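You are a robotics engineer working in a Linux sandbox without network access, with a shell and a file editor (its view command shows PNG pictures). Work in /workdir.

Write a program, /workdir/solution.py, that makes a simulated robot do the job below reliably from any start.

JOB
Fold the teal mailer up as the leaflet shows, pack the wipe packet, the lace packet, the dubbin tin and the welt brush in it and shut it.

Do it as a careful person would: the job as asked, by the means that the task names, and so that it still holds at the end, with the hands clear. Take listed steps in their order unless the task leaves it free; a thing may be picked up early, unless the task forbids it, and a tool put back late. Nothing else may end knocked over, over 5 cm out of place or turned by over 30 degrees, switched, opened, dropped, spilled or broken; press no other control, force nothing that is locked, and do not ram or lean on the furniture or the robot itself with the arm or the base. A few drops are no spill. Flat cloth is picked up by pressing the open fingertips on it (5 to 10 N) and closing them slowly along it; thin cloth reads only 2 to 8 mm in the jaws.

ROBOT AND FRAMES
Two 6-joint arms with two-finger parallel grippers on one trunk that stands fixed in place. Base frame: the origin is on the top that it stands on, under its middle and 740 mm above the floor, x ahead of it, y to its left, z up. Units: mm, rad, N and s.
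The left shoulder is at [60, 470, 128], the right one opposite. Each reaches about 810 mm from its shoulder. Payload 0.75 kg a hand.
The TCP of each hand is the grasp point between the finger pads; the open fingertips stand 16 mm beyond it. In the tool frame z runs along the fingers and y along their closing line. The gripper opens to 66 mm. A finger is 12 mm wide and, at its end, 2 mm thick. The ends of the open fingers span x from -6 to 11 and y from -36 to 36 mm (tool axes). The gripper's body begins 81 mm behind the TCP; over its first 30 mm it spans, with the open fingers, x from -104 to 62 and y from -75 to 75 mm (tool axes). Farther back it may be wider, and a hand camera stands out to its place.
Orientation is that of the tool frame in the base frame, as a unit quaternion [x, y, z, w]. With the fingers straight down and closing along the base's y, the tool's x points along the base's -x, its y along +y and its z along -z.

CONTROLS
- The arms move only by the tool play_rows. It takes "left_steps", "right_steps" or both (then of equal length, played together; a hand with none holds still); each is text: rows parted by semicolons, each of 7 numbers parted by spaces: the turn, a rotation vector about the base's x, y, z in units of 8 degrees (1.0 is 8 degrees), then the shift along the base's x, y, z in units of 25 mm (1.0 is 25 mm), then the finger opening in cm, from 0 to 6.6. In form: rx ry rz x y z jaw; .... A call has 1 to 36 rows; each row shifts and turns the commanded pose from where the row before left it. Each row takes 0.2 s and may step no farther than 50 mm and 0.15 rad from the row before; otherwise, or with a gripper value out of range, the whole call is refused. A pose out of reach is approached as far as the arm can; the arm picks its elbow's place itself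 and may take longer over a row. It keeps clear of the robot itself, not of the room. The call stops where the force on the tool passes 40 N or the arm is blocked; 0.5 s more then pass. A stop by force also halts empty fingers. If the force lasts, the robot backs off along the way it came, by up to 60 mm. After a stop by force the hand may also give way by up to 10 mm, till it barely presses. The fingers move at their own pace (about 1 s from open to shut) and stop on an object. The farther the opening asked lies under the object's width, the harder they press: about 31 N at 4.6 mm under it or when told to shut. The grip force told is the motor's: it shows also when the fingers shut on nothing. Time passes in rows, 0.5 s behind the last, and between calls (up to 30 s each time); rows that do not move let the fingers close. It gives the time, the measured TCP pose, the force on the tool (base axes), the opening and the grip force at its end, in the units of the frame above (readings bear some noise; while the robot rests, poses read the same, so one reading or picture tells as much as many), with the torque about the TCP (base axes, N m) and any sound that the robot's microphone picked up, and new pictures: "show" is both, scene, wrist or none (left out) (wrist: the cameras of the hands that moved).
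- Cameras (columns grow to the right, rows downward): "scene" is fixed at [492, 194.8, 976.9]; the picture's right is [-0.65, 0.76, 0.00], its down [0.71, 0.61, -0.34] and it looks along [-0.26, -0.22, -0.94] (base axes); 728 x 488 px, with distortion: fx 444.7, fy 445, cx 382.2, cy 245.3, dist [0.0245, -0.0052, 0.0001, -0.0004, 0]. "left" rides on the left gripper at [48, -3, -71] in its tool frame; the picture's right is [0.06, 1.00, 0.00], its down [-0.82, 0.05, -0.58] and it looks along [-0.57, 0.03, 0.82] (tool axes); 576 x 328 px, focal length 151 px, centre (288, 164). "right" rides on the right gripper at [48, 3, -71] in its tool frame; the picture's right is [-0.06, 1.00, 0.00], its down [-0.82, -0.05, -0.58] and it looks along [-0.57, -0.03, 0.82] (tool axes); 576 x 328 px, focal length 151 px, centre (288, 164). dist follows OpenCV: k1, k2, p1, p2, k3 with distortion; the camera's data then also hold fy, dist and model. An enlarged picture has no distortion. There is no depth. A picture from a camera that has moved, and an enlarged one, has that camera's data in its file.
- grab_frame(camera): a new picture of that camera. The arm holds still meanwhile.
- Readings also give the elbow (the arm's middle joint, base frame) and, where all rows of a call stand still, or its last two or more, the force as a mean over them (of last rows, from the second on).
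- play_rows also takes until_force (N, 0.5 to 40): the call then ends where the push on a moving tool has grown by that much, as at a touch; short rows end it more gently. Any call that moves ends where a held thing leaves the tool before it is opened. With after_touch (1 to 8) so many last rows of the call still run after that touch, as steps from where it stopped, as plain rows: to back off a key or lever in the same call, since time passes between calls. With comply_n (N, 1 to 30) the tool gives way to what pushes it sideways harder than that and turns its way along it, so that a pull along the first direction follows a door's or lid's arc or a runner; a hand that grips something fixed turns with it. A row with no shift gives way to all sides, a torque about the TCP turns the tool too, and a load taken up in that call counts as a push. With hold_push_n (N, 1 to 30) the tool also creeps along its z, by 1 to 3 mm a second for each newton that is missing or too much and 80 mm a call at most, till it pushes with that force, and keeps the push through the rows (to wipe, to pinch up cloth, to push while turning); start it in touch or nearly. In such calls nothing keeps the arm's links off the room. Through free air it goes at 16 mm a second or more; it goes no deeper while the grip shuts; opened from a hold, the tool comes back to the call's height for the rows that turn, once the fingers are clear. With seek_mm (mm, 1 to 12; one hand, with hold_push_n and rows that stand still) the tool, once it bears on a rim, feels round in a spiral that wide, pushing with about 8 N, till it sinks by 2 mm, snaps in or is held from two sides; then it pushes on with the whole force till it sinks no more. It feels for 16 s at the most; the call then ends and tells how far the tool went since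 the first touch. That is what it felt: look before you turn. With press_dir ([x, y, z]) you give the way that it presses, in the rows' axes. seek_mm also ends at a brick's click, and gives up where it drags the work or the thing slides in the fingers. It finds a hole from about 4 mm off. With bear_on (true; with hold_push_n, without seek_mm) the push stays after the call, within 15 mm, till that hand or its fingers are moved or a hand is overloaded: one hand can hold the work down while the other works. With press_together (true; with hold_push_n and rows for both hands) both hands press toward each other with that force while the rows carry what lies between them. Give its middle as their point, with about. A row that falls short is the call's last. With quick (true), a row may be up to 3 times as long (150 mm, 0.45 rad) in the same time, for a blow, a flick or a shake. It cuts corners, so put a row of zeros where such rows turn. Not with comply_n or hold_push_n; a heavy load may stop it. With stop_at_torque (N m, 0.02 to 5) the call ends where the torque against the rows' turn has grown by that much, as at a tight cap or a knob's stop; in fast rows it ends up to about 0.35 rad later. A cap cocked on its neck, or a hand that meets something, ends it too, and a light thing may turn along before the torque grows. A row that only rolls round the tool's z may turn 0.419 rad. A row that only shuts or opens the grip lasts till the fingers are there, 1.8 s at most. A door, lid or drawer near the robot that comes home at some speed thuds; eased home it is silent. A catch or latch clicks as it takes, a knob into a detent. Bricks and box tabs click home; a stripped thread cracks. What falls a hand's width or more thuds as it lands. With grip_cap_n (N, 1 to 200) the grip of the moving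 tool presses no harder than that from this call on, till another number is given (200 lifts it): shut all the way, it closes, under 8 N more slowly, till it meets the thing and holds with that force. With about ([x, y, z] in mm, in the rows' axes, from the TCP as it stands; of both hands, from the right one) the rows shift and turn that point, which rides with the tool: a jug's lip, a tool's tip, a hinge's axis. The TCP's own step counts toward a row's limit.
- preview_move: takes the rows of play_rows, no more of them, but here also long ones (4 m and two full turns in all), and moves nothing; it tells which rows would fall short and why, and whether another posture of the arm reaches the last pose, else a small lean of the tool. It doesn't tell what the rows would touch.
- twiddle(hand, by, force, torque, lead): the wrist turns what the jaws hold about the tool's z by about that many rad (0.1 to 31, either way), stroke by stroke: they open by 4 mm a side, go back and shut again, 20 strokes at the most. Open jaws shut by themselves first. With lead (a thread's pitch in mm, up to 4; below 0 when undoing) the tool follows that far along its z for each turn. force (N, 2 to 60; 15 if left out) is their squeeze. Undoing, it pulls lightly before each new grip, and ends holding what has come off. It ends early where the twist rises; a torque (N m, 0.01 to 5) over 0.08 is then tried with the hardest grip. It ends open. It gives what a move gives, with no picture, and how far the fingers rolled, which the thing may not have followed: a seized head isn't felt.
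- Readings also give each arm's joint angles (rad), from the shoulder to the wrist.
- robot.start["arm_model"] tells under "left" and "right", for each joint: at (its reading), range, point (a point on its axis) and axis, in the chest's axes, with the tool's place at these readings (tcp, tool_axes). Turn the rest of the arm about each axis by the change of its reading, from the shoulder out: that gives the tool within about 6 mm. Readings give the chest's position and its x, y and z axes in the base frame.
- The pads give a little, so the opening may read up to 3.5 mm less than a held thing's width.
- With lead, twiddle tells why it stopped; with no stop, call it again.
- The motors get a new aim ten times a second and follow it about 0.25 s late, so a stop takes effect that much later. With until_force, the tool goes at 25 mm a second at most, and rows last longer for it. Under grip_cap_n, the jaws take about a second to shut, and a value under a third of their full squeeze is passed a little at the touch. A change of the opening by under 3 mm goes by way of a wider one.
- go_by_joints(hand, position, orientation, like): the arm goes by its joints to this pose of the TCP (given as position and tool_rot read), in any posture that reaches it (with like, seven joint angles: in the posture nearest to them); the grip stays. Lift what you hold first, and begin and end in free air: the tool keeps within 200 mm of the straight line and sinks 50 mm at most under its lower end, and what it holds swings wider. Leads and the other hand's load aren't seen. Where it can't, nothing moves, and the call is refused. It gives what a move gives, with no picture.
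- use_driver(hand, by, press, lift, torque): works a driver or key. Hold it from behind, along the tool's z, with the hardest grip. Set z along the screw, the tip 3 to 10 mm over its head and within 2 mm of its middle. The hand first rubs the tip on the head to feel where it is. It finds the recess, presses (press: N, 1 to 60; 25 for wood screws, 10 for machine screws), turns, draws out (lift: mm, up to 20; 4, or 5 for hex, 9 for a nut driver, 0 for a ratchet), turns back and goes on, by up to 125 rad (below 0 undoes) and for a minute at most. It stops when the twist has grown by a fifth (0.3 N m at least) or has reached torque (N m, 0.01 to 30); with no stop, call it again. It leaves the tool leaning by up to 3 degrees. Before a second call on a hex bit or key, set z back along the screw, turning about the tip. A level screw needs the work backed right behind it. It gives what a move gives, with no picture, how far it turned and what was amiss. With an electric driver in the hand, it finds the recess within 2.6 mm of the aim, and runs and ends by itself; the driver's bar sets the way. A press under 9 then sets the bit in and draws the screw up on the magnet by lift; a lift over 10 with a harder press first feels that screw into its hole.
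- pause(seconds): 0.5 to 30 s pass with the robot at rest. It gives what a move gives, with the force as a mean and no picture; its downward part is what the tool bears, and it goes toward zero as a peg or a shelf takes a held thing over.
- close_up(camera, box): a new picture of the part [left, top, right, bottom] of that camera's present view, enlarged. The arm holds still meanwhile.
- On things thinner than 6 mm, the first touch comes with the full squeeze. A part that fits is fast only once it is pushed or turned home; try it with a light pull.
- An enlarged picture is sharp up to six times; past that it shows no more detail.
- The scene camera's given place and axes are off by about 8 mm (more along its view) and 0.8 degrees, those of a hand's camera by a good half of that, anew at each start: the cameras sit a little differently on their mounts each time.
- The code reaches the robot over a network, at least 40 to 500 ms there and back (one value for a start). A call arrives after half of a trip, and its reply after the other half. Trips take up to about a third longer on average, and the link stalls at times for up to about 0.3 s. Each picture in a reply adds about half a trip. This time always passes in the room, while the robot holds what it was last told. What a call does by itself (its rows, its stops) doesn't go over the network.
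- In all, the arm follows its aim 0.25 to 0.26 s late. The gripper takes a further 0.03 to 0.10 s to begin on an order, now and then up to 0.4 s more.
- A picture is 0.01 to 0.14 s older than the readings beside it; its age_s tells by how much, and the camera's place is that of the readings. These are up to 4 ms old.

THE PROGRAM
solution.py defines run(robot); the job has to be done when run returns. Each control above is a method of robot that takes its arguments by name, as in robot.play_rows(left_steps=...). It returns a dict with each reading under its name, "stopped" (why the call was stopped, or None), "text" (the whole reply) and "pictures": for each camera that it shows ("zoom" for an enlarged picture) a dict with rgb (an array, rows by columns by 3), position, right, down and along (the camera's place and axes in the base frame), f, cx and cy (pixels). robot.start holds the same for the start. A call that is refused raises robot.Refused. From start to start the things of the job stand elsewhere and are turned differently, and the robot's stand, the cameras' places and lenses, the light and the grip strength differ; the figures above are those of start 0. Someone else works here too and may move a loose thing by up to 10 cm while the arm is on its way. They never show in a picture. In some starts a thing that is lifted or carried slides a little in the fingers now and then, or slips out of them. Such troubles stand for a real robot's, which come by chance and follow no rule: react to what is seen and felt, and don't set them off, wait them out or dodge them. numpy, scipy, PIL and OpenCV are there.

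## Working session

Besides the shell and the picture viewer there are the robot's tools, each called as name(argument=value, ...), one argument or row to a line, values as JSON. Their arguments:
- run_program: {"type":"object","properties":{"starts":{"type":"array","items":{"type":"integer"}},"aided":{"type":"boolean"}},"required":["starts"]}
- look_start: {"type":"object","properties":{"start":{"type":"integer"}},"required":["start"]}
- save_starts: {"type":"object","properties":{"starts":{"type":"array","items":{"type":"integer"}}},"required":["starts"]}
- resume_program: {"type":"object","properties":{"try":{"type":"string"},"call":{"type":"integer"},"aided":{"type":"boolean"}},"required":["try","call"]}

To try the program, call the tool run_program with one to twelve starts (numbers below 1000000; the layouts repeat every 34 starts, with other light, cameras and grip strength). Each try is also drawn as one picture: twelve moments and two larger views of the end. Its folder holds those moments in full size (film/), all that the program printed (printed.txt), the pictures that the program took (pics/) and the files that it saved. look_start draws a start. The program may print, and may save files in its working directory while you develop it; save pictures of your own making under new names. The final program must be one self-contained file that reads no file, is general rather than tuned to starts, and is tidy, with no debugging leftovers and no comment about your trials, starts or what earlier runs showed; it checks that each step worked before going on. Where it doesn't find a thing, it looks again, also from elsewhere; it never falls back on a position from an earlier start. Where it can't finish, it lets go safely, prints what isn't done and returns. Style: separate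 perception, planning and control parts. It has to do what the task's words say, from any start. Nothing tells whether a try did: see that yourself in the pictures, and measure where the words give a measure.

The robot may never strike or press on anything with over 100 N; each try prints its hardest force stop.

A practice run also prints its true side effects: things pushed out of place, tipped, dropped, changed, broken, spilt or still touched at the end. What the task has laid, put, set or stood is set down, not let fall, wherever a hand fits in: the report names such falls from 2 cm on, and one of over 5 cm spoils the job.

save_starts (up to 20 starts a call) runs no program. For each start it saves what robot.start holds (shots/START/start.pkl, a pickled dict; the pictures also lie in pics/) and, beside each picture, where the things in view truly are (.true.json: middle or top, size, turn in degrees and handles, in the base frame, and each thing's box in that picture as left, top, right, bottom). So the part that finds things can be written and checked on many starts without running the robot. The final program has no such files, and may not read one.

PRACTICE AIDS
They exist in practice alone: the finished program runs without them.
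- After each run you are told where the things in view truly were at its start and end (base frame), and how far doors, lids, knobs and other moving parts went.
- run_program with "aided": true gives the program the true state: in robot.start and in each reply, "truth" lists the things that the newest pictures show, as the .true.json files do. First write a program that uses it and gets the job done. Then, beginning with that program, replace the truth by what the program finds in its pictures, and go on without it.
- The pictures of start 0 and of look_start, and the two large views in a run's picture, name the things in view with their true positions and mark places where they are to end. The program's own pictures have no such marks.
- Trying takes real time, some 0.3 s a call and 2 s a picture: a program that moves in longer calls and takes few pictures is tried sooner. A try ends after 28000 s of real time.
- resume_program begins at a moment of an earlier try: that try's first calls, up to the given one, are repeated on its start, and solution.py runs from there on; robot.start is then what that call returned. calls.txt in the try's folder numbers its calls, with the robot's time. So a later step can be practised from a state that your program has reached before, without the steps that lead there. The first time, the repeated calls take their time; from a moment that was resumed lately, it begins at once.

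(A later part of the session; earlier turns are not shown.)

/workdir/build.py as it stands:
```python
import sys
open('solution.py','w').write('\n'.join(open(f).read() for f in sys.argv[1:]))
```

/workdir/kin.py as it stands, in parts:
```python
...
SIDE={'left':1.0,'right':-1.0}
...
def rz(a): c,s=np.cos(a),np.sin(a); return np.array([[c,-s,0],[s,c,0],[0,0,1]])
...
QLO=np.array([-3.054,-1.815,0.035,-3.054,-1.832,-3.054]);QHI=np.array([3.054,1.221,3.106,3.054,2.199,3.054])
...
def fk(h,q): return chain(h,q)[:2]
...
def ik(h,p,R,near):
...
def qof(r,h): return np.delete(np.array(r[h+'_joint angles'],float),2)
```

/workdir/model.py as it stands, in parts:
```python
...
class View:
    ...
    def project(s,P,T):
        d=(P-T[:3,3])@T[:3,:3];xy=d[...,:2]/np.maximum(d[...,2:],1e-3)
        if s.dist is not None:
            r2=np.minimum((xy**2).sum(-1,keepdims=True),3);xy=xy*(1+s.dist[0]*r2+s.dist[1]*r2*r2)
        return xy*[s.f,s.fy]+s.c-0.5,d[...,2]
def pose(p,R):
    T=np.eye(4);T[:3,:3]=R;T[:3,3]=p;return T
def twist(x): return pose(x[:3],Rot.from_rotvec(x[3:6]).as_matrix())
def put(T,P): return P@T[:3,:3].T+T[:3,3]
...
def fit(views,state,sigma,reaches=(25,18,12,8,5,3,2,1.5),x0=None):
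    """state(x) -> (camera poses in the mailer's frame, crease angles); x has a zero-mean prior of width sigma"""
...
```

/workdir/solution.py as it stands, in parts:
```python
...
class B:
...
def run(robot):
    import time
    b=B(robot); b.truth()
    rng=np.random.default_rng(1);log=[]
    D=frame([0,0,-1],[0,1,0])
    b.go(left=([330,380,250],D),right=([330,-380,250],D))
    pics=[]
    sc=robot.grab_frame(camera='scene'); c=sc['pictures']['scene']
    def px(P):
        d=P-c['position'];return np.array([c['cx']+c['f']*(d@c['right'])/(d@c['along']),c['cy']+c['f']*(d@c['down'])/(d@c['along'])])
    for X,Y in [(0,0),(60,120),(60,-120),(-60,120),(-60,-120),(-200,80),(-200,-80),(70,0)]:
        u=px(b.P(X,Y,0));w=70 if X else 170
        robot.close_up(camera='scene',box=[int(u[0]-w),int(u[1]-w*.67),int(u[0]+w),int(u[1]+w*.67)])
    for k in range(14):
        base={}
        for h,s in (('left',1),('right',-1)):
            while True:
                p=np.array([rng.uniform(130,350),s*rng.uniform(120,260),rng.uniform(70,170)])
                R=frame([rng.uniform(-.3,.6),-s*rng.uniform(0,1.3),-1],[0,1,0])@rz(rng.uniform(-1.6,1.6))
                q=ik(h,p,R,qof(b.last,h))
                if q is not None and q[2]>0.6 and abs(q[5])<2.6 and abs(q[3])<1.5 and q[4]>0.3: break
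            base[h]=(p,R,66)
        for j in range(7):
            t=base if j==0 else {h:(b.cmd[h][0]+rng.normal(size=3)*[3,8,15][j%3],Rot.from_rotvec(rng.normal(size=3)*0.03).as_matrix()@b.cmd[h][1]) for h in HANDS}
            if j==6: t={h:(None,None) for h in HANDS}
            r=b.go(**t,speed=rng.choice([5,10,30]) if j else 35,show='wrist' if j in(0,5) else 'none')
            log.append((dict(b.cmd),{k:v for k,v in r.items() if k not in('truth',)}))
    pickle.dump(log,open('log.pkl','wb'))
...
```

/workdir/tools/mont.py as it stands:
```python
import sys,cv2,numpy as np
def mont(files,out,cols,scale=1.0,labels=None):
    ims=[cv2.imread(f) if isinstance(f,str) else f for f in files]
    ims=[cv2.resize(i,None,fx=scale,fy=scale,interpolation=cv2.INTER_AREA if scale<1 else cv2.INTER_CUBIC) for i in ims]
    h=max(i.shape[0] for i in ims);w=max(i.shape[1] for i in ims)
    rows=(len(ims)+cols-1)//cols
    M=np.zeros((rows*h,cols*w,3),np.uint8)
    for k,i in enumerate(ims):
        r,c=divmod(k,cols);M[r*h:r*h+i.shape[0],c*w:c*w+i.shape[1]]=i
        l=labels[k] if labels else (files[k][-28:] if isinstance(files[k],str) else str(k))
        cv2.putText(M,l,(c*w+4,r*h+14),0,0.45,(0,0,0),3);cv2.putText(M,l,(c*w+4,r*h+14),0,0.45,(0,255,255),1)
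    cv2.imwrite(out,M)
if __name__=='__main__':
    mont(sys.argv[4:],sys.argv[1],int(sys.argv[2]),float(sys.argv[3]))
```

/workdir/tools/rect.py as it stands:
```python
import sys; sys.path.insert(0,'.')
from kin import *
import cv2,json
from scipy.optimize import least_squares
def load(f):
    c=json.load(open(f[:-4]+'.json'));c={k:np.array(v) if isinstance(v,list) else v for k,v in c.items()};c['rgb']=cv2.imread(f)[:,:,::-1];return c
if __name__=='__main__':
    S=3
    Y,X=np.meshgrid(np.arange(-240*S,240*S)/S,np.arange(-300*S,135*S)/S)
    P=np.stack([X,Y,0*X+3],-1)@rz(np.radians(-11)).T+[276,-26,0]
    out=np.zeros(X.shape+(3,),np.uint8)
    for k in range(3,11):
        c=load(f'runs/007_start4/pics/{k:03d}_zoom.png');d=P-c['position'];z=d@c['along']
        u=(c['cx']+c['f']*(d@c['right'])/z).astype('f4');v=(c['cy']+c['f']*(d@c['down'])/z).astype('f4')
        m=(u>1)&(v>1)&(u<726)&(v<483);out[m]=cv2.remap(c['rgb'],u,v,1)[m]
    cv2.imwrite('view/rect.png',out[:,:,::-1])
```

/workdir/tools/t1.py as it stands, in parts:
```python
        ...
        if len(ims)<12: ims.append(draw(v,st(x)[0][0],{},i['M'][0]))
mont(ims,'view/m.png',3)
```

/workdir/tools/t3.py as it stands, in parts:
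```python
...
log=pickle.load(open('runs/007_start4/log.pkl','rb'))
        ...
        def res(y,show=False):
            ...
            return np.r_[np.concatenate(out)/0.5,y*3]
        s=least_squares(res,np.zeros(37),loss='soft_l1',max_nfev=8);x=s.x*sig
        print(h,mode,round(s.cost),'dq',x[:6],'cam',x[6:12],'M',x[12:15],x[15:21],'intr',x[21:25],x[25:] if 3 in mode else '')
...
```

```bash
cd /workdir; python3 - <<'E'
s=open('tools/t3.py').read()
s=s.replace("s=least_squares(res,np.zeros(37),loss='soft_l1',max_nfev=8);x=s.x*sig","""s=type('S',(),{})();y=np.zeros(37)
        for it in range(4):
            r=res(y);J=np.array([(res(y+e*1e-3)-r)/1e-3 for e in np.eye(37)]).T;dy=0*y
            for k in range(8):
                w=1/(1+(r+J@dy)**2) if it else np.ones(len(r));w[-37:]=1;dy=-np.linalg.solve(J.T@(J*w[:,None]),J.T@(w*r))
            y=y+dy
        s.x=y;s.cost=np.log(1+res(y)**2).sum();x=y*sig""")
open('tools/t3.py','w').write(s)
E
python3 tools/t3.py
```

```text
left () 2909 dq [  0.9   1.6  -3.2  27.7 -23.3 -14.7] cam [-1.2  1.1 -8.8  0.3 -1.   0.9] M [-0.9 -1.1 12.6] [0. 0. 0. 0. 0. 0.] intr [0. 0. 0. 0.] 
left (1,) 2813 dq [ -1.   -1.3  -3.   28.  -22.7 -15. ] cam [-1.2  1.4 -8.9  1.8 -1.2  0.9] M [-0.2 -0.1  2.9] [-1.6 -0.9 -1.2  3.7  1.2  8.1] intr [0. 0. 0. 0.] 
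left (2,) 2857 dq [  1.1   1.8  -3.5  27.8 -23.2 -15.3] cam [-0.9  1.  -9.3  1.5 -0.5  1. ] M [-0.9 -1.1 12.6] [0. 0. 0. 0. 0. 0.] intr [ 2.6 -0.2 -0.   0.9] 
left (3,) 2763 dq [ -0.7  11.   -0.6  26.3 -33.1 -15.5] cam [-1.1  1.2 -8.6  0.6 -1.2  1. ] M [-0.9 -1.4 12.5] [0. 0. 0. 0. 0. 0.] intr [0. 0. 0. 0.] [  1.1  -1.   -1.   -1.2   7.9   0.4   0.2 -10.6   2.5   1.9   7.    1. ]
left (1, 2, 3) 2652 dq [ -2.6   7.1   1.1  26.6 -34.9 -15.8] cam [-0.9  1.5 -8.4  2.6  1.3  1. ] M [-0.2 -0.1  2.9] [-1.6 -1.2 -1.5  4.9  3.   8. ] intr [-0.4  0.  -0.6  0.6] [  0.9  -1.4  -1.2  -0.7   9.5   0.5   0.5 -11.5   3.3   1.5   8.3   0.8]
[0.7 0.6 0.4 0.4 0.4 0.4 0.4 0.4 0.5 0.5 0.5 0.5 0.8 0.3 0.3 0.5 0.5 0.4 0.5 0.4 0.8 0.5 0.7 0.7 0.6 0.6 0.4 0.4]
right () 5483 dq [  5.7   6.4   1.9 -16.2 -11.1 -25.5] cam [-1.2 -0.7 -4.6  3.3 -1.9 -1.6] M [-0.1  0.7  0.1] [0. 0. 0. 0. 0. 0.] intr [0. 0. 0. 0.] 
right (1,) 3954 dq [  6.9  13.9   3.4 -14.4 -14.4 -23.1] cam [-1.5 -0.9 -3.9  2.4 -0.4 -1.5] M [0.  0.  0.4] [  0.1   0.2   0.8  -0.3 -12.4   1.2] intr [0. 0. 0. 0.] 
right (2,) 5381 dq [  5.8   5.6   2.5 -15.7 -11.4 -26.4] cam [-0.8 -0.5 -5.5  1.6 -1.5 -1.6] M [-0.   0.5  0.6] [0. 0. 0. 0. 0. 0.] intr [2.2 0.3 0.1 3. ] 
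right (3,) 4960 dq [  6.1   9.4   0.9 -16.5  -3.8 -24.7] cam [-1.4 -0.7 -5.   3.8 -0.4 -1.5] M [-0.1  1.9  3.4] [0. 0. 0. 0. 0. 0.] intr [0. 0. 0. 0.] [ 0.   5.6  7.6  0.  -5.9  0.7 -4.3 -9.1 -4.2  0.7 -6.3 -0.6]
right (1, 2, 3) 3657 dq [  5.7  12.    1.4 -13.6 -10.1 -23.8] cam [-1.5 -0.6 -3.9  1.5  1.1 -1.5] M [0.  0.  0.7] [  0.3   0.4   0.3  -1.  -11.7   2.1] intr [-0.4  0.4 -0.2  0.7] [-0.2  1.1  3.9 -0.6 -3.6  1.5  1.2 -0.7 -2.2  0.2 -3.3 -0.1]
[0.7 0.7 0.4 0.4 0.6 0.4 0.4 0.3 0.6 0.6 0.6 0.8 0.7 0.3 0.6 0.9 0.6 0.6 0.4 0.5 0.8 0.6 0.7 0.6 0.6 0.6 0.4 0.4]
```

```bash
cd /workdir
cat > ctl.py <<'E'
HANDS=('left','right')
TIP=16.0
PLAY=np.array([4,9,8,5,4,4])/1000
class Stuck(Exception): pass
def unit(v):
    v=np.asarray(v,float); return v/np.linalg.norm(v)
def frame(z,y):
    z=unit(z); y=np.asarray(y,float); y=unit(y-z*(y@z)); return np.c_[np.cross(y,z),y,z]
def inv(T): return pose(-T[:3,:3].T@T[:3,3],T[:3,:3].T)
def rotvec(R): return Rot.from_matrix(R).as_rotvec()
def blend(A,B,t): return pose(A[:3,3]+(B[:3,3]-A[:3,3])*t,Rot.from_rotvec(rotvec(B[:3,:3]@A[:3,:3].T)*t).as_matrix()@A[:3,:3])
CAL_SIGMA=np.array([.008,.01,.01,.03,.03,.03, 2,2,2,.01,.01,.01, 4,4,5,.008,.008,.008])
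class Arm:
    def __init__(s,name,reply):
        s.name=name;s.cal=np.zeros(18);s.bias=np.zeros(6);s.lead=np.zeros(6)
        s.read(reply);s.cmd=s.reading.copy();s.aim=s.q.copy();s.jaw=min(s.width,66);s.goal=s.true()
        s.mount=inv(s.reading)@View(reply['pictures'][name]).T
    def read(s,r):
        h=s.name;s.reading=pose(r[h+'_position'],Rot.from_quat(r[h+'_tool_rot']).as_matrix())
        q=qof(r,h);fine=ik(h,s.reading[:3,3],s.reading[:3,:3],q)
        s.q=fine if fine is not None and np.abs(fine-q).max()<0.02 else q
        s.force=np.array(r[h+'_ft_force']);s.width=r[h+'_gripper_width'];s.grip=r[h+'_grasp_force']
    def base(s,cal):
        sh=pose([60,470*SIDE[s.name],0],np.eye(3));return sh@twist(cal[6:12])@inv(sh)
    def true(s,q=None,cal=None):
        cal=s.cal if cal is None else cal
        return s.base(cal)@pose(*fk(s.name,(s.q if q is None else q)+cal[:6]))
    def camera(s,q=None,cal=None):
        cal=s.cal if cal is None else cal
        return s.true(q,cal)@s.mount@twist(cal[12:])
    def joints(s,T,near):
        T=inv(s.base(s.cal))@T;q=ik(s.name,T[:3,3],T[:3,:3],near)
        return None if q is None else q-s.cal[:6]
    def tip(s): return put(s.true(),np.array([0,0,TIP]))
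class Rig:
    def __init__(s,robot):
        s.r=robot;s.last=robot.start;s.arm={h:Arm(h,s.last) for h in HANDS};s.log=[]
    def took(s,r):
        s.last=r
        for a in s.arm.values(): a.read(r)
        return r
    def anchor(s,h,T,like=None):
        a=s.arm[h];q=a.joints(T,a.q if like is None else like);a.cmd=pose(*fk(h,q));q0=a.q
        s.took(s.r.go_by_joints(hand=h,position=[float(v) for v in a.cmd[:3,3]],orientation=[float(v) for v in Rot.from_matrix(a.cmd[:3,:3]).as_quat()],like=[float(v) for v in np.insert(q,2,0)]))
        a.lead=np.sign(q-q0);a.bias=a.q-q+a.lead*PLAY;a.aim=a.q.copy();a.goal=T
    def move(s,speed=150,turn=0.6,free=True,hold=0,**kw):
        """each hand: a waypoint (pose, jaw) or a list of them; lists are played in step"""
        way={h:kw.pop(h) for h in HANDS if h in kw}
        way={h:w if isinstance(w,list) else [w] for h,w in way.items()};m=max(map(len,way.values()))
        at={h:s.arm[h].goal for h in way};rows={h:[] for h in way};jaw={h:s.arm[h].jaw for h in way}
        for i in range(m):
            to={};n=1
            for h,w in way.items():
                T,j=w[min(i,len(w)-1)][:2];to[h]=at[h] if T is None else T;jaw[h]=jaw[h] if j is None else j
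                v=w[i][2] if i<len(w) and len(w[i])>2 else speed
                n=max(n,int(np.ceil(max(np.linalg.norm(to[h][:3,3]-at[h][:3,3])/v,np.linalg.norm(rotvec(to[h][:3,:3]@at[h][:3,:3].T))/turn)/0.2-1e-6)))
            for h in way: rows[h]+=[(blend(at[h],to[h],(k+1)/n),jaw[h]) for k in range(n)]
            at=to
        for h in way: rows[h]+=[rows[h][-1]]*hold
        return s.play(rows,free,**kw)
    def play(s,rows,free,**kw):
        plan={}
        for h,rs in rows.items():
            a=s.arm[h];aim=a.q.copy() if free else a.aim;lead=a.lead;plan[h]=[]
            for T,j in rs:
                q=a.joints(T,aim)
                if q is None or (q<QLO+0.02).any() or (q>QHI-0.02).any(): raise Stuck(f'the {h} hand cannot reach {np.round(T[:3,3])} {q}')
                lead=np.clip(lead+(q-aim)/0.0015,-1,1);aim=q;qc=q-a.bias+lead*PLAY
                plan[h].append((pose(*fk(h,qc)),j,T,q,lead,qc))
        n=len(plan[h]);show=kw.pop('show','none')
        for i in range(0,n,36):
            args={}
            for h,pl in plan.items():
                a=s.arm[h];txt=[]
                for C,j,T,q,lead,qc in pl[i:i+36]:
                    txt.append(' '.join('%.4f'%v for v in np.r_[np.degrees(rotvec(C[:3,:3]@a.cmd[:3,:3].T))/8,(C[:3,3]-a.cmd[:3,3])/25,j/10]))
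                    a.cmd,a.jaw,a.goal,a.aim,a.lead=C,j,T,q,lead
                args[h+'_steps']=';'.join(txt)
            r=s.took(s.r.play_rows(**args,**kw,show=show if i+36>=n else 'none'))
            short=[k+': '+str(r[k]) for k in r if 'out of reach' in k]
            if r['stopped'] or short:
                print('  !!',r['stopped'],short)
                for h in plan:
                    a=s.arm[h];a.cmd=a.reading.copy();a.aim=a.q.copy();a.goal=a.true();a.lead=np.zeros(6)
                return False
        for h,pl in plan.items():
            a=s.arm[h];e=a.q-a.aim;s.log.append((h,free,a.q,pl[-1][5],a.lead,a.bias))
            if free: a.bias=a.bias+0.6*np.clip(e,-0.012,0.012)*(np.abs(a.lead)>0.9)
        return True
def tool(tip,z,y,finger=0.0):
    """tool pose that puts the point `finger` mm along y from the middle of the fingertips at `tip`"""
    R=frame(z,y);return pose(np.asarray(tip,float)-R@[0,finger,TIP],R)
def solve(res,sigma,x=None,rounds=3):
    x=np.zeros(len(sigma)) if x is None else x
    for it in range(rounds):
        r=res(x);J=np.array([(res(x+e*1e-2)-r)/1e-2 for e in np.diag(sigma)]).T;dx=np.zeros(len(x))
        for k in range(6):
            w=1/(1+((r+J@dx)/2.5)**2) if k else np.ones(len(r))
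            dx=-np.linalg.solve(J.T@(J*w[:,None])+np.eye(len(x)),J.T@(w*r)+x/sigma)
        x=x+dx*sigma
    return x
def planar(x): return pose([x[0],x[1],0],rz(x[2]))
LOOKS=[((0,150),(0,-.3),0),((60,170),(.3,-.9),60),((-60,130),(-.2,-.7),-70),((-40,170),(0,-1.2),-120),((40,130),(.1,-.2),100),((0,170),(0,-1.1),170),((-90,140),(0,-.4),30),((70,140),(.5,-.4),-40)]
def calibrate(rig,M):
    obs=[]
    for (x,y),(dx,dy),roll in LOOKS:
        way={}
        for h,a in rig.arm.items():
            sd=SIDE[h];p=np.array([np.clip(M[0,3],200,300)+x,sd*y+0.5*M[1,3],110])
            way[h]=(tool(p,[dx,sd*dy,-1],[0,1,0])@pose([0,0,0],rz(sd*np.radians(roll-40))),66)
        try: rig.move(**way,speed=200,turn=0.68,show='wrist')
        except Stuck as e: print(e);continue
        for h,pic in rig.last['pictures'].items():
            a=rig.arm[h];v=View(pic);T=inv(M)@a.true();K=a.mount@twist(a.cal[12:])
            x,i=fit([v],lambda x:([T@twist(x)@K],{}),[12,12,12,.08,.08,.08],reaches=(30,30,25,18,12,8,5,3,2,1.5))
            print(h,i['n'],round(i['rms'],2),x[:3],np.degrees(x[3:]))
            if i['n']>60: obs.append((h,a.q,T@twist(x)@K,K,np.linalg.inv(np.linalg.cholesky(i['cov']+np.diag([.3,.3,.3,.002,.002,.002])**2))))
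    def res(x):
        Mi=inv(M@planar(x[36:]));out=[]
        for h,q,C,K,W in obs:
            D=K@inv(C)@Mi@rig.arm[h].camera(q,x[:18] if h=='left' else x[18:36])@inv(K);out.append(W@np.r_[D[:3,3],rotvec(D[:3,:3])])
        return np.concatenate(out)
    x=solve(res,np.r_[CAL_SIGMA,CAL_SIGMA,10,10,.02])
    print('cal rms',res(x).std(),x[36:]*[1,1,57])
    for h,c in zip(HANDS,(x[:18],x[18:36])):
        a=rig.arm[h];a.cal=c;a.goal=a.true(a.aim);print(h,c/CAL_SIGMA)
    return M@planar(x[36:])
E
cat > dev.py <<'E'
import pickle,os,time
np.set_printoptions(precision=1,suppress=True,linewidth=200)
def true_M(r):
    m=[t for t in r['truth'] if t['name']=='teal mailer'][0];return planar([*m['centre'][:2],np.radians(m['yaw']-90)])
def tell(rig,M=None,msg=''):
    T={t['name']:t for t in rig.last.get('truth',[])};m=T.get('teal mailer')
    s=f"{msg} t={rig.last['time_s']}"
    for h,a in rig.arm.items():
        Mi=inv(M) if M is not None else np.eye(4)
        s+=f" {h[0]}{put(Mi,a.tip())} e{Mi[:3,:3]@(a.true()[:3,3]-a.goal[:3,3])} F{Mi[:3,:3]@a.force} w{a.width}".replace('  ',' ').replace('  ',' ').replace('[ ','[')
    if m: s+=f" | {m['centre']} {m['yaw']} {m['tilt']} "+' '.join(f"{n[12:].replace('right ','+').replace('left ','-').replace(' wall','').replace('wall ','').replace('front ','f').replace('back ','b').replace('lid w','w').replace(' flap','')}={t['now']:.0f}" for n,t in sorted(T.items()) if 'now' in t and abs(t['now'])>0.5)
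    print(s)
def save(name,rig,*extra):
    r=rig.r;rig.r=None;last=rig.last;rig.last=None
    pickle.dump((rig.arm,extra) ,open(name+'.pkl','wb')) if False else pickle.dump(({h:a.__dict__ for h,a in rig.arm.items()},extra,rig.log),open(name+'.pkl','wb'))
    rig.r=r;rig.last=last;print('SAVED',name,'at call',r._n,'t',last['time_s'])
def restore(path,robot):
    arms,extra,log=pickle.loads(STATE) if path is None else pickle.load(open(path,'rb'));rig=Rig.__new__(Rig);rig.r=robot;rig.last=robot.start;rig.log=[];rig.arm={}
    for h,d in arms.items(): a=Arm.__new__(Arm);a.__dict__.update(d);rig.arm[h]=a
    return rig,*extra
E
cat > e.py <<'E'
def run(robot):
    print(os.getcwd(),os.path.exists('/workdir/kin.py'))
    rig=Rig(robot);M=true_M(robot.start)
    for h in HANDS: rig.anchor(h,tool([280,SIDE[h]*200,170],[0,0,-1],[0,1,0]))
    print(rig.last['text'][-300:])
    M=calibrate(rig,M)
    rig.move(left=(tool([280,300,170],[0,0,-1],[0,1,0]),66),right=(tool([280,-300,170],[0,0,-1],[0,1,0]),66),show='scene');tell(rig)
    v=View(rig.last['pictures']['scene'])
    x,i=fit([v],lambda x:([inv(M)@v.T@twist(x)],{}),[8,8,8,.015,.015,.015]);print(x,i['n'],i['rms'])
    save('cal',rig,M,v.T@twist(x))
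    for y,j in (([1,0,0],66),([1,0,0],0),([0,0,1],66),([1,0,1],66)):
        T=tool([240,0,230],[0,-1,-0.1],y)
        rig.move(left=(T,j),hold=5);tell(rig)
        u=v.project(put(T,np.array([0,0,-60])),v.T)[0]
        robot.close_up(camera='scene',box=[int(u[0]-120),int(u[1]-80),int(u[0]+120),int(u[1]+80)])
        pickle.dump(rig.arm['left'].true(),open(f'T{robot._n}.pkl','wb'))
    for h,f,q,qc,lead,b in rig.log: print(h,(q-qc+lead*PLAY)*1000,(q-qc+lead*PLAY-b)*1000)
E
python3 build.py kin.py model.py ctl.py dev.py e.py
```

```text
(no output)
```

run_program(
  starts=[23],
  aided=true,
)

```text
start 23: the program crashed; ended at 43 s after 13 calls; force stops 0; side effects: none; picture: runs/008_start23/film.png
truly, at the start (base frame, mm): teal mailer middle [228.0, 7.0, 2.0], turned 88.0 degrees; wipe packet middle [173.0, 325.0, 9.0], turned 32.0 degrees; teal mailer inside top [224.0, 7.0, 3.0], turned 88.0 degrees; lace packet middle [69.0, 249.0, 9.0], turned -11.0 degrees; dubbin tin middle [171.0, -372.0, 9.0], turned -29.0 degrees; welt brush middle [247.0, -301.0, 10.0], turned 85.0 degrees; teal mailer left front ear middle [313.0, -117.0, 2.0], turned to -0.0 degrees (shut 90.0, open 0.0); teal mailer right front ear middle [320.0, 125.0, 2.0], turned to -0.0 degrees (shut 90.0, open 0.0); teal mailer left inner wall middle [222.0, -190.0, 2.0], turned to 0.0 degrees (shut 90.0, open 0.0); teal mailer front wall middle [317.0, 4.0, 2.0], turned to 0.0 degrees (shut 90.0, open 0.0); teal mailer left wall top middle [223.0, -156.0, 2.0], turned to 0.0 degrees (shut 90.0, open 0.0); teal mailer left outer wall middle [224.0, -122.0, 2.0], turned to -0.0 degrees (shut 90.0, open 0.0); teal mailer right outer wall middle [232.0, 135.0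, 2.0], turned to -0.0 degrees (shut 90.0, open 0.0); teal mailer right wall top middle [233.0, 169.0, 2.0], turned to 0.0 degrees (shut 90.0, open 0.0); teal mailer right inner wall middle [234.0, 203.0, 2.0], turned to 0.0 degrees (shut 90.0, open 0.0); teal mailer right back ear middle [143.0, 130.0, 2.0], turned to 0.0 degrees (shut 90.0, open 0.0)
truly, at the end (base frame, mm): teal mailer middle [228.0, 7.0, 2.0], turned 88.0 degrees; wipe packet middle [173.0, 325.0, 9.0], turned 32.0 degrees; teal mailer inside top [224.0, 7.0, 3.0], turned 88.0 degrees; lace packet middle [69.0, 249.0, 9.0], turned -11.0 degrees; dubbin tin middle [171.0, -372.0, 9.0], turned -29.0 degrees; welt brush middle [247.0, -301.0, 10.0], turned 85.0 degrees; teal mailer left inner wall middle [222.0, -190.0, 2.0], turned to 0.0 degrees (shut 90.0, open 0.0); teal mailer front wall middle [317.0, 4.0, 2.0], turned to 0.0 degrees (shut 90.0, open 0.0); teal mailer left wall top middle [223.0, -156.0, 2.0], turned to 0.0 degrees (shut 90.0, open 0.0); teal mailer back wall middle [138.0, 9.0, 2.0], turned to -0.0 degrees (shut 90.0, open 0.0); teal mailer right outer wall middle [232.0, 135.0, 2.0], turned to -0.0 degrees (shut 90.0, open 0.0); teal mailer left front ear middle [313.0, -117.0, 2.0], turned to -0.0 degrees (shut 90.0, open 0.0); teal mailer left outer wall middle [224.0, -122.0, 2.0], turned to -0.0 degrees (shut 90.0, open 0.0); teal mailer right front ear middle [320.0, 125.0, 2.0], turned to -0.0 degrees (shut 90.0, open 0.0); teal mailer right back ear middle [143.0, 130.0, 2.0], turned to 0.0 degrees (shut 90.0, open 0.0); teal mailer right wall top middle [233.0, 169.0, 2.0], turned to 0.0 degrees (shut 90.0, open 0.0)
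truly, parts that move: teal mailer left front ear turns from 90 (shut) to 0 (open) degrees: -0 at the start, -0 to -0 on the way, -0 at the end; teal mailer right front ear turns from 90 (shut) to 0 (open) degrees: -0 at the start, -0 to -0 on the way, -0 at the end; teal mailer left inner wall turns from 90 (shut) to 0 (open) degrees: 0 at the start, 0 to 0 on the way, 0 at the end; teal mailer front wall turns from 90 (shut) to 0 (open) degrees: 0 at the start, 0 to 0 on the way, 0 at the end; teal mailer left wall top turns from 90 (shut) to 0 (open) degrees: 0 at the start, 0 to 0 on the way, 0 at the end; teal mailer left outer wall turns from 90 (shut) to 0 (open) degrees: -0 at the start, -0 to -0 on the way, -0 at the end; teal mailer right outer wall turns from 90 (shut) to 0 (open) degrees: -0 at the start, -0 to -0 on the way, -0 at the end; teal mailer right wall top turns from 90 (shut) to 0 (open) degrees: 0 at the start, 0 to 0 on the way, 0 at the end
_elbow: [95.3, -427.7, 427.0]
chest position: [0.1, 0.0, 128.0]
chest axes: [[1.0, 0.0, 0.0], [0.0, 1.0, 0.0], [0.0, 0.0, 1.0]]
right 177 0.17 [ 1.9  3.5 -0.4] [0.6 1.3 2.4]
left 202 0.14 [ 5.6 -3.5 -8.9] [-0.   3.  -4.2]
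right 184 0.16 [-1.9  4.9 -0.1] [-0.6 -0.2  2.7]
left 181 0.2 [-3.8 -0.1 -9.8] [ 0.5 -1.3 -5.1]
right 202 0.14 [ 4.   2.2 -0.5] [1.2 0.4 2.5]
left 205 0.15 [ 10.2  -3.1 -10.7] [-2.1  2.2 -4.5]
right 250 0.23 [ 4.6 -0.6  0.3] [1.3 0.4 2.3]
left 257 0.21 [ 13.6   0.2 -10.1] [-2.2  1.8 -4.9]
the left hand cannot reach [201. 178. 121.] [ 0.9 -0.4  2.6  1.1  0.4  3.2]
the left hand cannot reach [206. 186. 120.] [ 0.7 -0.3  2.6  1.2  0.6  3.2]
right 234 0.16 [1.9 4.1 0. ] [0.3 1.  2.5]
left 247 0.19 [ 5.5 -2.8 -8.5] [ 0.6  2.3 -4.8]
right 114 0.14 [-2.2  3.6  1.7] [ 1.  -0.7  2.8]
left 136 0.15 [ 1.2 -2.3 -6. ] [-1.8  0.9 -5.2]
cal rms 0.4330064310878793 [-0.1 -1.5  0.1]
left [-0.8 -0.2 -0.3  2.1 -0.1  0.8  0.1  0.6  0.1 -0.1  0.2  1.1 -0.5 -0.1 -1.4  0.   0.9  0.5]
right [-0.6 -0.1 -0.5  1.   0.5  0.3 -0.1 -0.6 -0.  -0.2  0.2 -0.7  0.9 -0.4  0.  -0.2 -0.1 -0.1]
 t=33.5 l[280.8 301.1 169.2] e[0.7 1. -0.8] F[0.5 0.1 -2.5] w66.0 r[280.6 -300.8 171. ] e[0.5 -0.8 1. ] F[0.3 0.6 -2.3] w66.3 | [228.0, 7.0, 2.0] 88.0 0 
[ 5.4  5.8 -1.8 -0.   0.   0. ] 360 0.21332083867371077
SAVED cal at call 10 t 33.5
 t=39.3 l[242.1 0.3 227.7] e[2. 0.3 -2.2] F[-2.2 1.5 0.1] w66.0 r[280.9 -300.6 172.8] e[0.8 -0.6 2.8] F[0.3 0.2 -1. ] w66.3 | [228.0, 7.0, 2.0] 88.0 0 
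 t=42.4 l[239.3 -0.6 229.7] e[-0.6 -0.6 -0.3] F[0.9 -0.1 -2. ] w0.2 r[281.1 -300.6 173.2] e[1. -0.6 3.2] F[-0.1 1.9 -1.6] w66.3 | [228.0, 7.0, 2.0] 88.0 0 
Traceback (most recent call last):
  File "solution.py", line 334, in run
    rig.move(left=(T,j),hold=5);tell(rig)
    ~~~~~~~~^^^^^^^^^^^^^^^^^^^
  File "solution.py", line 232, in move
    return s.play(rows,free,**kw)
           ~~~~~~^^^^^^^^^^^^^^^^
  File "solution.py", line 239, in play
    if q is None or (q<QLO+0.02).any() or (q>QHI-0.02).any(): raise Stuck(f'the {h} hand cannot reach {np.round(T[:3,3])} {q}')
                                                              ^^^^^^^^^^^^^^^^^^^^^^^^^^^^^^^^^^^^^^^^^^^^^^^^^^^^^^^^^^^^^^^^^
<run_path>.Stuck: the left hand cannot reach [240.  16. 232.] [ 1.   0.   2.2  2.1  0.8 -3.1]
```

```bash
cd /workdir; head -3 runs/008_start23/printed.txt; cat > e.py <<'E'
def run(robot):
    rig,M,SC=restore('/workdir/runs/008_start23/cal.pkl',robot);v=View(robot.start['pictures']['scene'])
    for y,j in (([1,0,0],66),([0,0,-1],66),([-1,0,0],66),([-1,0,0],0)):
        T=tool([240,0,230],[0,-1,-0.1],y)
        rig.move(left=(T,j),hold=5);tell(rig)
        u=v.project(put(T,np.array([0,0,-60])),v.T)[0]
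        robot.close_up(camera='scene',box=[int(u[0]-120),int(u[1]-80),int(u[0]+120),int(u[1]+80)])
        pickle.dump(rig.arm['left'].true(),open(f'T{robot._n}.pkl','wb'))
    for h,f,q,qc,lead,b in pickle.load(open('/workdir/runs/008_start23/cal.pkl','rb'))[2]+rig.log: print(h,(q-qc+lead*PLAY)*1000,(q-qc+lead*PLAY-b)*1000)
E
python3 build.py kin.py model.py ctl.py dev.py e.py; cat runs/008_start23/calls.txt | tail -5
```

```text
/workdir/runs/008_start23 True
2.6, 4.1, 0.8]
right_torque: [-0.06, 0.07, -0.02]
9 33.5 s play_rows
10 39.3 s play_rows
11 39.9 s close_up
12 42.4 s play_rows
13 42.8 s close_up
```

resume_program(
  try="008_start23",
  call=10,
  aided=true,
)

```text
start 23: the program crashed; ended at 37 s after 0 calls; force stops 0; side effects: none; picture: runs/009_start23/film.png
truly, at the start (base frame, mm): teal mailer middle [228.0, 7.0, 2.0], turned 88.0 degrees; wipe packet middle [173.0, 325.0, 9.0], turned 32.0 degrees; teal mailer inside top [224.0, 7.0, 3.0], turned 88.0 degrees; lace packet middle [69.0, 249.0, 9.0], turned -11.0 degrees; dubbin tin middle [171.0, -372.0, 9.0], turned -29.0 degrees; welt brush middle [247.0, -301.0, 10.0], turned 85.0 degrees; teal mailer left front ear middle [313.0, -117.0, 2.0], turned to -0.0 degrees (shut 90.0, open 0.0); teal mailer right front ear middle [320.0, 125.0, 2.0], turned to -0.0 degrees (shut 90.0, open 0.0); teal mailer left inner wall middle [222.0, -190.0, 2.0], turned to 0.0 degrees (shut 90.0, open 0.0); teal mailer front wall middle [317.0, 4.0, 2.0], turned to 0.0 degrees (shut 90.0, open 0.0); teal mailer left wall top middle [223.0, -156.0, 2.0], turned to 0.0 degrees (shut 90.0, open 0.0); teal mailer left outer wall middle [224.0, -122.0, 2.0], turned to -0.0 degrees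 (shut 90.0, open 0.0); teal mailer right outer wall middle [232.0, 135.0, 2.0], turned to -0.0 degrees (shut 90.0, open 0.0); teal mailer right wall top middle [233.0, 169.0, 2.0], turned to 0.0 degrees (shut 90.0, open 0.0); teal mailer right inner wall middle [234.0, 203.0, 2.0], turned to 0.0 degrees (shut 90.0, open 0.0); teal mailer right back ear middle [143.0, 130.0, 2.0], turned to 0.0 degrees (shut 90.0, open 0.0)
truly, at the end (base frame, mm): teal mailer middle [228.0, 7.0, 2.0], turned 88.0 degrees; wipe packet middle [173.0, 325.0, 9.0], turned 32.0 degrees; teal mailer inside top [224.0, 7.0, 3.0], turned 88.0 degrees; lace packet middle [69.0, 249.0, 9.0], turned -11.0 degrees; dubbin tin middle [171.0, -372.0, 9.0], turned -29.0 degrees; welt brush middle [247.0, -301.0, 10.0], turned 85.0 degrees; teal mailer left inner wall middle [222.0, -190.0, 2.0], turned to 0.0 degrees (shut 90.0, open 0.0); teal mailer front wall middle [317.0, 4.0, 2.0], turned to 0.0 degrees (shut 90.0, open 0.0); teal mailer left wall top middle [223.0, -156.0, 2.0], turned to 0.0 degrees (shut 90.0, open 0.0); teal mailer back wall middle [138.0, 9.0, 2.0], turned to -0.0 degrees (shut 90.0, open 0.0); teal mailer right outer wall middle [232.0, 135.0, 2.0], turned to -0.0 degrees (shut 90.0, open 0.0); teal mailer left front ear middle [313.0, -117.0, 2.0], turned to -0.0 degrees (shut 90.0, open 0.0); teal mailer right front ear middle [320.0, 125.0, 2.0], turned to -0.0 degrees (shut 90.0, open 0.0); teal mailer left outer wall middle [224.0, -122.0, 2.0], turned to -0.0 degrees (shut 90.0, open 0.0); teal mailer right back ear middle [143.0, 130.0, 2.0], turned to 0.0 degrees (shut 90.0, open 0.0); teal mailer right wall top middle [233.0, 169.0, 2.0], turned to 0.0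 degrees (shut 90.0, open 0.0)
truly, parts that move: teal mailer left front ear turns from 90 (shut) to 0 (open) degrees: -0 at the start, -0 to -0 on the way, -0 at the end; teal mailer right front ear turns from 90 (shut) to 0 (open) degrees: -0 at the start, -0 to -0 on the way, -0 at the end; teal mailer left inner wall turns from 90 (shut) to 0 (open) degrees: 0 at the start, 0 to 0 on the way, 0 at the end; teal mailer front wall turns from 90 (shut) to 0 (open) degrees: 0 at the start, 0 to 0 on the way, 0 at the end; teal mailer left wall top turns from 90 (shut) to 0 (open) degrees: 0 at the start, 0 to 0 on the way, 0 at the end; teal mailer left outer wall turns from 90 (shut) to 0 (open) degrees: -0 at the start, -0 to -0 on the way, -0 at the end; teal mailer right outer wall turns from 90 (shut) to 0 (open) degrees: -0 at the start, -0 to -0 on the way, -0 at the end; teal mailer right wall top turns from 90 (shut) to 0 (open) degrees: 0 at the start, 0 to 0 on the way, 0 at the end
Traceback (most recent call last):
  File "solution.py", line 323, in run
    rig,M,SC=restore('/workdir/runs/008_start23/cal.pkl',robot);v=View(robot.start['pictures']['scene'])
                                                                       ~~~~~~~~~~~~~~~~~~~~~~~^^^^^^^^^
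KeyError: 'scene'
```

```bash
cd /workdir; sed -i "s/'at call',r._n,/'at call',r._n-1,/" dev.py; cat runs/009_start23/calls.txt | tail -3
```

```text
8 26.2 s play_rows
9 31.4 s play_rows
10 37.2 s play_rows
```

resume_program(
  try="008_start23",
  call=9,
  aided=true,
)

```text
start 23: the program ran to its end; ended at 53 s after 8 calls; force stops 0; side effects: none; picture: runs/010_start23/film.png
truly, at the start (base frame, mm): teal mailer middle [228.0, 7.0, 2.0], turned 88.0 degrees; wipe packet middle [173.0, 325.0, 9.0], turned 32.0 degrees; teal mailer inside top [224.0, 7.0, 3.0], turned 88.0 degrees; lace packet middle [69.0, 249.0, 9.0], turned -11.0 degrees; dubbin tin middle [171.0, -372.0, 9.0], turned -29.0 degrees; welt brush middle [247.0, -301.0, 10.0], turned 85.0 degrees; teal mailer left front ear middle [313.0, -117.0, 2.0], turned to -0.0 degrees (shut 90.0, open 0.0); teal mailer right front ear middle [320.0, 125.0, 2.0], turned to -0.0 degrees (shut 90.0, open 0.0); teal mailer left inner wall middle [222.0, -190.0, 2.0], turned to 0.0 degrees (shut 90.0, open 0.0); teal mailer front wall middle [317.0, 4.0, 2.0], turned to 0.0 degrees (shut 90.0, open 0.0); teal mailer left wall top middle [223.0, -156.0, 2.0], turned to 0.0 degrees (shut 90.0, open 0.0); teal mailer left outer wall middle [224.0, -122.0, 2.0], turned to -0.0 degrees (shut 90.0, open 0.0); teal mailer right outer wall middle [232.0, 135.0, 2.0], turned to -0.0 degrees (shut 90.0, open 0.0); teal mailer right wall top middle [233.0, 169.0, 2.0], turned to 0.0 degrees (shut 90.0, open 0.0); teal mailer right inner wall middle [234.0, 203.0, 2.0], turned to 0.0 degrees (shut 90.0, open 0.0); teal mailer right back ear middle [143.0, 130.0, 2.0], turned to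 0.0 degrees (shut 90.0, open 0.0)
truly, at the end (base frame, mm): teal mailer middle [228.0, 7.0, 2.0], turned 88.0 degrees; wipe packet middle [173.0, 325.0, 9.0], turned 32.0 degrees; teal mailer inside top [224.0, 7.0, 3.0], turned 88.0 degrees; lace packet middle [69.0, 249.0, 9.0], turned -11.0 degrees; dubbin tin middle [171.0, -372.0, 9.0], turned -29.0 degrees; welt brush middle [247.0, -301.0, 10.0], turned 85.0 degrees; teal mailer left inner wall middle [222.0, -190.0, 2.0], turned to 0.0 degrees (shut 90.0, open 0.0); teal mailer left wall top middle [223.0, -156.0, 2.0], turned to 0.0 degrees (shut 90.0, open 0.0); teal mailer front wall middle [317.0, 4.0, 2.0], turned to 0.0 degrees (shut 90.0, open 0.0); teal mailer back wall middle [138.0, 9.0, 2.0], turned to -0.0 degrees (shut 90.0, open 0.0); teal mailer right outer wall middle [232.0, 135.0, 2.0], turned to -0.0 degrees (shut 90.0, open 0.0); teal mailer left front ear middle [313.0, -117.0, 2.0], turned to -0.0 degrees (shut 90.0, open 0.0); teal mailer left outer wall middle [224.0, -122.0, 2.0], turned to -0.0 degrees (shut 90.0, open 0.0); teal mailer right front ear middle [320.0, 125.0, 2.0], turned to -0.0 degrees (shut 90.0, open 0.0); teal mailer right back ear middle [143.0, 130.0, 2.0], turned to 0.0 degrees (shut 90.0, open 0.0); teal mailer right wall top middle [233.0, 169.0, 2.0], turned to 0.0 degrees (shut 90.0, open 0.0)
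truly, parts that move: teal mailer left front ear turns from 90 (shut) to 0 (open) degrees: -0 at the start, -0 to -0 on the way, -0 at the end; teal mailer right front ear turns from 90 (shut) to 0 (open) degrees: -0 at the start, -0 to -0 on the way, -0 at the end; teal mailer left inner wall turns from 90 (shut) to 0 (open) degrees: 0 at the start, 0 to 0 on the way, 0 at the end; teal mailer front wall turns from 90 (shut) to 0 (open) degrees: 0 at the start, 0 to 0 on the way, 0 at the end; teal mailer left wall top turns from 90 (shut) to 0 (open) degrees: 0 at the start, 0 to 0 on the way, 0 at the end; teal mailer left outer wall turns from 90 (shut) to 0 (open) degrees: -0 at the start, -0 to -0 on the way, -0 at the end; teal mailer right outer wall turns from 90 (shut) to 0 (open) degrees: -0 at the start, -0 to -0 on the way, -0 at the end; teal mailer right wall top turns from 90 (shut) to 0 (open) degrees: 0 at the start, 0 to 0 on the way, 0 at the end
 t=37.2 l[243.2 0.7 228.6] e[3. 0.7 -1.3] F[-1.4 2.7 1.6] w66.0 r[280.8 -300.9 172.3] e[0.6 -0.9 2.3] F[0.3 0.9 -0.8] w66.3 | [228.0, 7.0, 2.0] 88.0 0 
 t=42.8 l[237.3 -1.4 230.6] e[-2.5 -1.4 0.7] F[-0.7 0.4 -0.4] w66.0 r[281. -300.6 172.9] e[0.8 -0.6 2.9] F[-0.4 0.6 -1.9] w66.3 | [228.0, 7.0, 2.0] 88.0 0 
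 t=48.5 l[241.1 0.9 227.4] e[1. 0.9 -2.5] F[1. -1.1 -0.2] w66.0 r[281.1 -300.8 173.8] e[0.9 -0.8 3.8] F[0.2 -0.4 -1. ] w66.3 | [228.0, 7.0, 2.0] 88.0 0 
 t=51.4 l[239.9 -0.5 231.9] e[-0.1 -0.5 1.8] F[-0.4 0.9 -0.8] w0.0 r[281.2 -300.9 174.1] e[1. -0.9 4.1] F[0.8 1.2 -0.9] w66.3 | [228.0, 7.0, 2.0] 88.0 0 
left [ 0.8 11.6  6.9  2.8  2.7 -1.3] [ 2.1 -2.8  1.5 -2.   1.9 -2. ]
right [ 0.9 12.7  9.3  1.8  2.6 -0.9] [-2.  -1.7  2.2  5.5  2.3 -3.5]
left [ 0.2 10.3  8.7 -1.2  0.6 -1.5] [ 0.2 -2.4  2.3 -4.8 -1.3 -1. ]
right [-2.  11.8  7.7 -4.2  0.   4. ] [-3.7 -1.6 -0.7 -3.8 -1.6  3.5]
left [-2.1 10.3  5.1 -5.2  3.5  0.7] [-2.2 -1.  -2.6 -6.   2.4  1.8]
right [ 3.8 14.9  3.4 -2.4  0.1 -0.4] [ 4.3  2.5 -4.6  0.3 -0.6 -3.1]
left [ 3.6  6.4  3.2 -4.5 -1.3  0.5] [ 4.8 -4.3 -3.  -1.6 -3.8  0.6]
right [ 0.5 11.3  1.9 -3.4  0.  -2.4] [-1.6 -2.6 -3.3 -0.8 -0.3 -3.2]
left [ 1.2 10.4  6.6 -1.3  1.4 -1. ] [-0.4  2.4  2.2  2.5  1.2 -1.4]
right [ 2.4 14.7  5.5  0.1  0.9  5.1] [1.3 2.3 2.3 3.1 0.7 6.3]
left [-2.3  9.2  5.9  9.2  7.2 -7.9] [-3.7 -0.3  0.2 11.5  6.3 -7.4]
right [-2.5  9.8  8.2  2.9 -0.7 -2.3] [-4.4 -4.   3.6  4.1 -1.3 -4.9]
left [ 0.8  7.3 10.3 -4.1 -0.9  4.5] [ 1.6 -2.   4.5 -8.7 -5.6  9.4]
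right [-0.1  7.4  7.  -4.4 -1.2  4.3] [ 0.6 -4.   0.2 -5.7 -1.   4.6]
left [-2.4  8.7 10.3  8.8 -6.6 -7. ] [-2.5  0.6  1.8  9.5 -8.  -7.7]
left [ 1.6  9.9  4.2 -9.  -0.3  4.9] [  2.9   1.5  -5.4 -14.1   3.1   8.8]
left [-3.1  9.   9.8 -3.1 -6.6  3.9] [-1.7  0.5  3.5 -0.9 -5.   2.5]
left [-2.7  9.2  6.3  0.6  2.  -2.1] [-0.3  0.7 -2.1  3.3  6.6 -4.9]
```

```bash
cd /workdir; ls runs/010_start23/*.pkl runs/010_start23/pics/*zoom.png; cat > tools/t4.py <<'E'
import sys; sys.path[:0]=['.','tools']
from kin import *
from model import *
from rect import load
from mont import mont
import pickle,glob
arms,(M,SC),_=pickle.load(open('runs/008_start23/cal.pkl','rb'))
ims=[]
for f,t in zip(sorted(glob.glob('runs/010_start23/pics/*zoom.png'))[-4:],sorted(glob.glob('runs/010_start23/T*.pkl'),key=lambda s:int(s.split('T')[-1][:-4]))):
    v=View(load(f));T=pickle.load(open(t,'rb'));S=3
    ax=0 if abs(T[2,1])>0.7 else 1
    Z,A=np.meshgrid(np.arange(-200*S,30*S)/S,np.arange(-110*S,110*S)/S)
    P=np.zeros(Z.shape+(3,));P[...,2]=Z;P[...,ax]=A
    u=v.project(put(T,P),SC)[0].astype('f4');im=cv2.remap(v.rgb[:,:,::-1].copy(),u[...,0],u[...,1],cv2.INTER_CUBIC)
    im=(255*(im/255.)**0.6).astype('u1')
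    for z in range(-200,30,20):
        for a in range(-100,110,20): cv2.circle(im,((z+200)*S,(a+110)*S),2 if z and a else 3,(0,255,255) if z and a else (0,0,255),-1)
    ims.append(im);print(f,ax,T[2,:3])
mont(ims,'view/m.png',2)
E
python3 tools/t4.py
```

```text
runs/010_start23/T3.pkl
runs/010_start23/T5.pkl
runs/010_start23/T7.pkl
runs/010_start23/T9.pkl
runs/010_start23/pics/016_zoom.png
runs/010_start23/pics/019_zoom.png
runs/010_start23/pics/022_zoom.png
runs/010_start23/pics/024_zoom.png
runs/010_start23/pics/016_zoom.png 1 [-9.94677700e-01  4.98854764e-04 -1.03034095e-01]
runs/010_start23/pics/019_zoom.png 0 [-0.00270796 -0.99492788 -0.10055433]
runs/010_start23/pics/022_zoom.png 1 [ 0.99426398  0.00384776 -0.10688469]
runs/010_start23/pics/024_zoom.png 1 [ 0.99575688 -0.00307157 -0.09197179]
```

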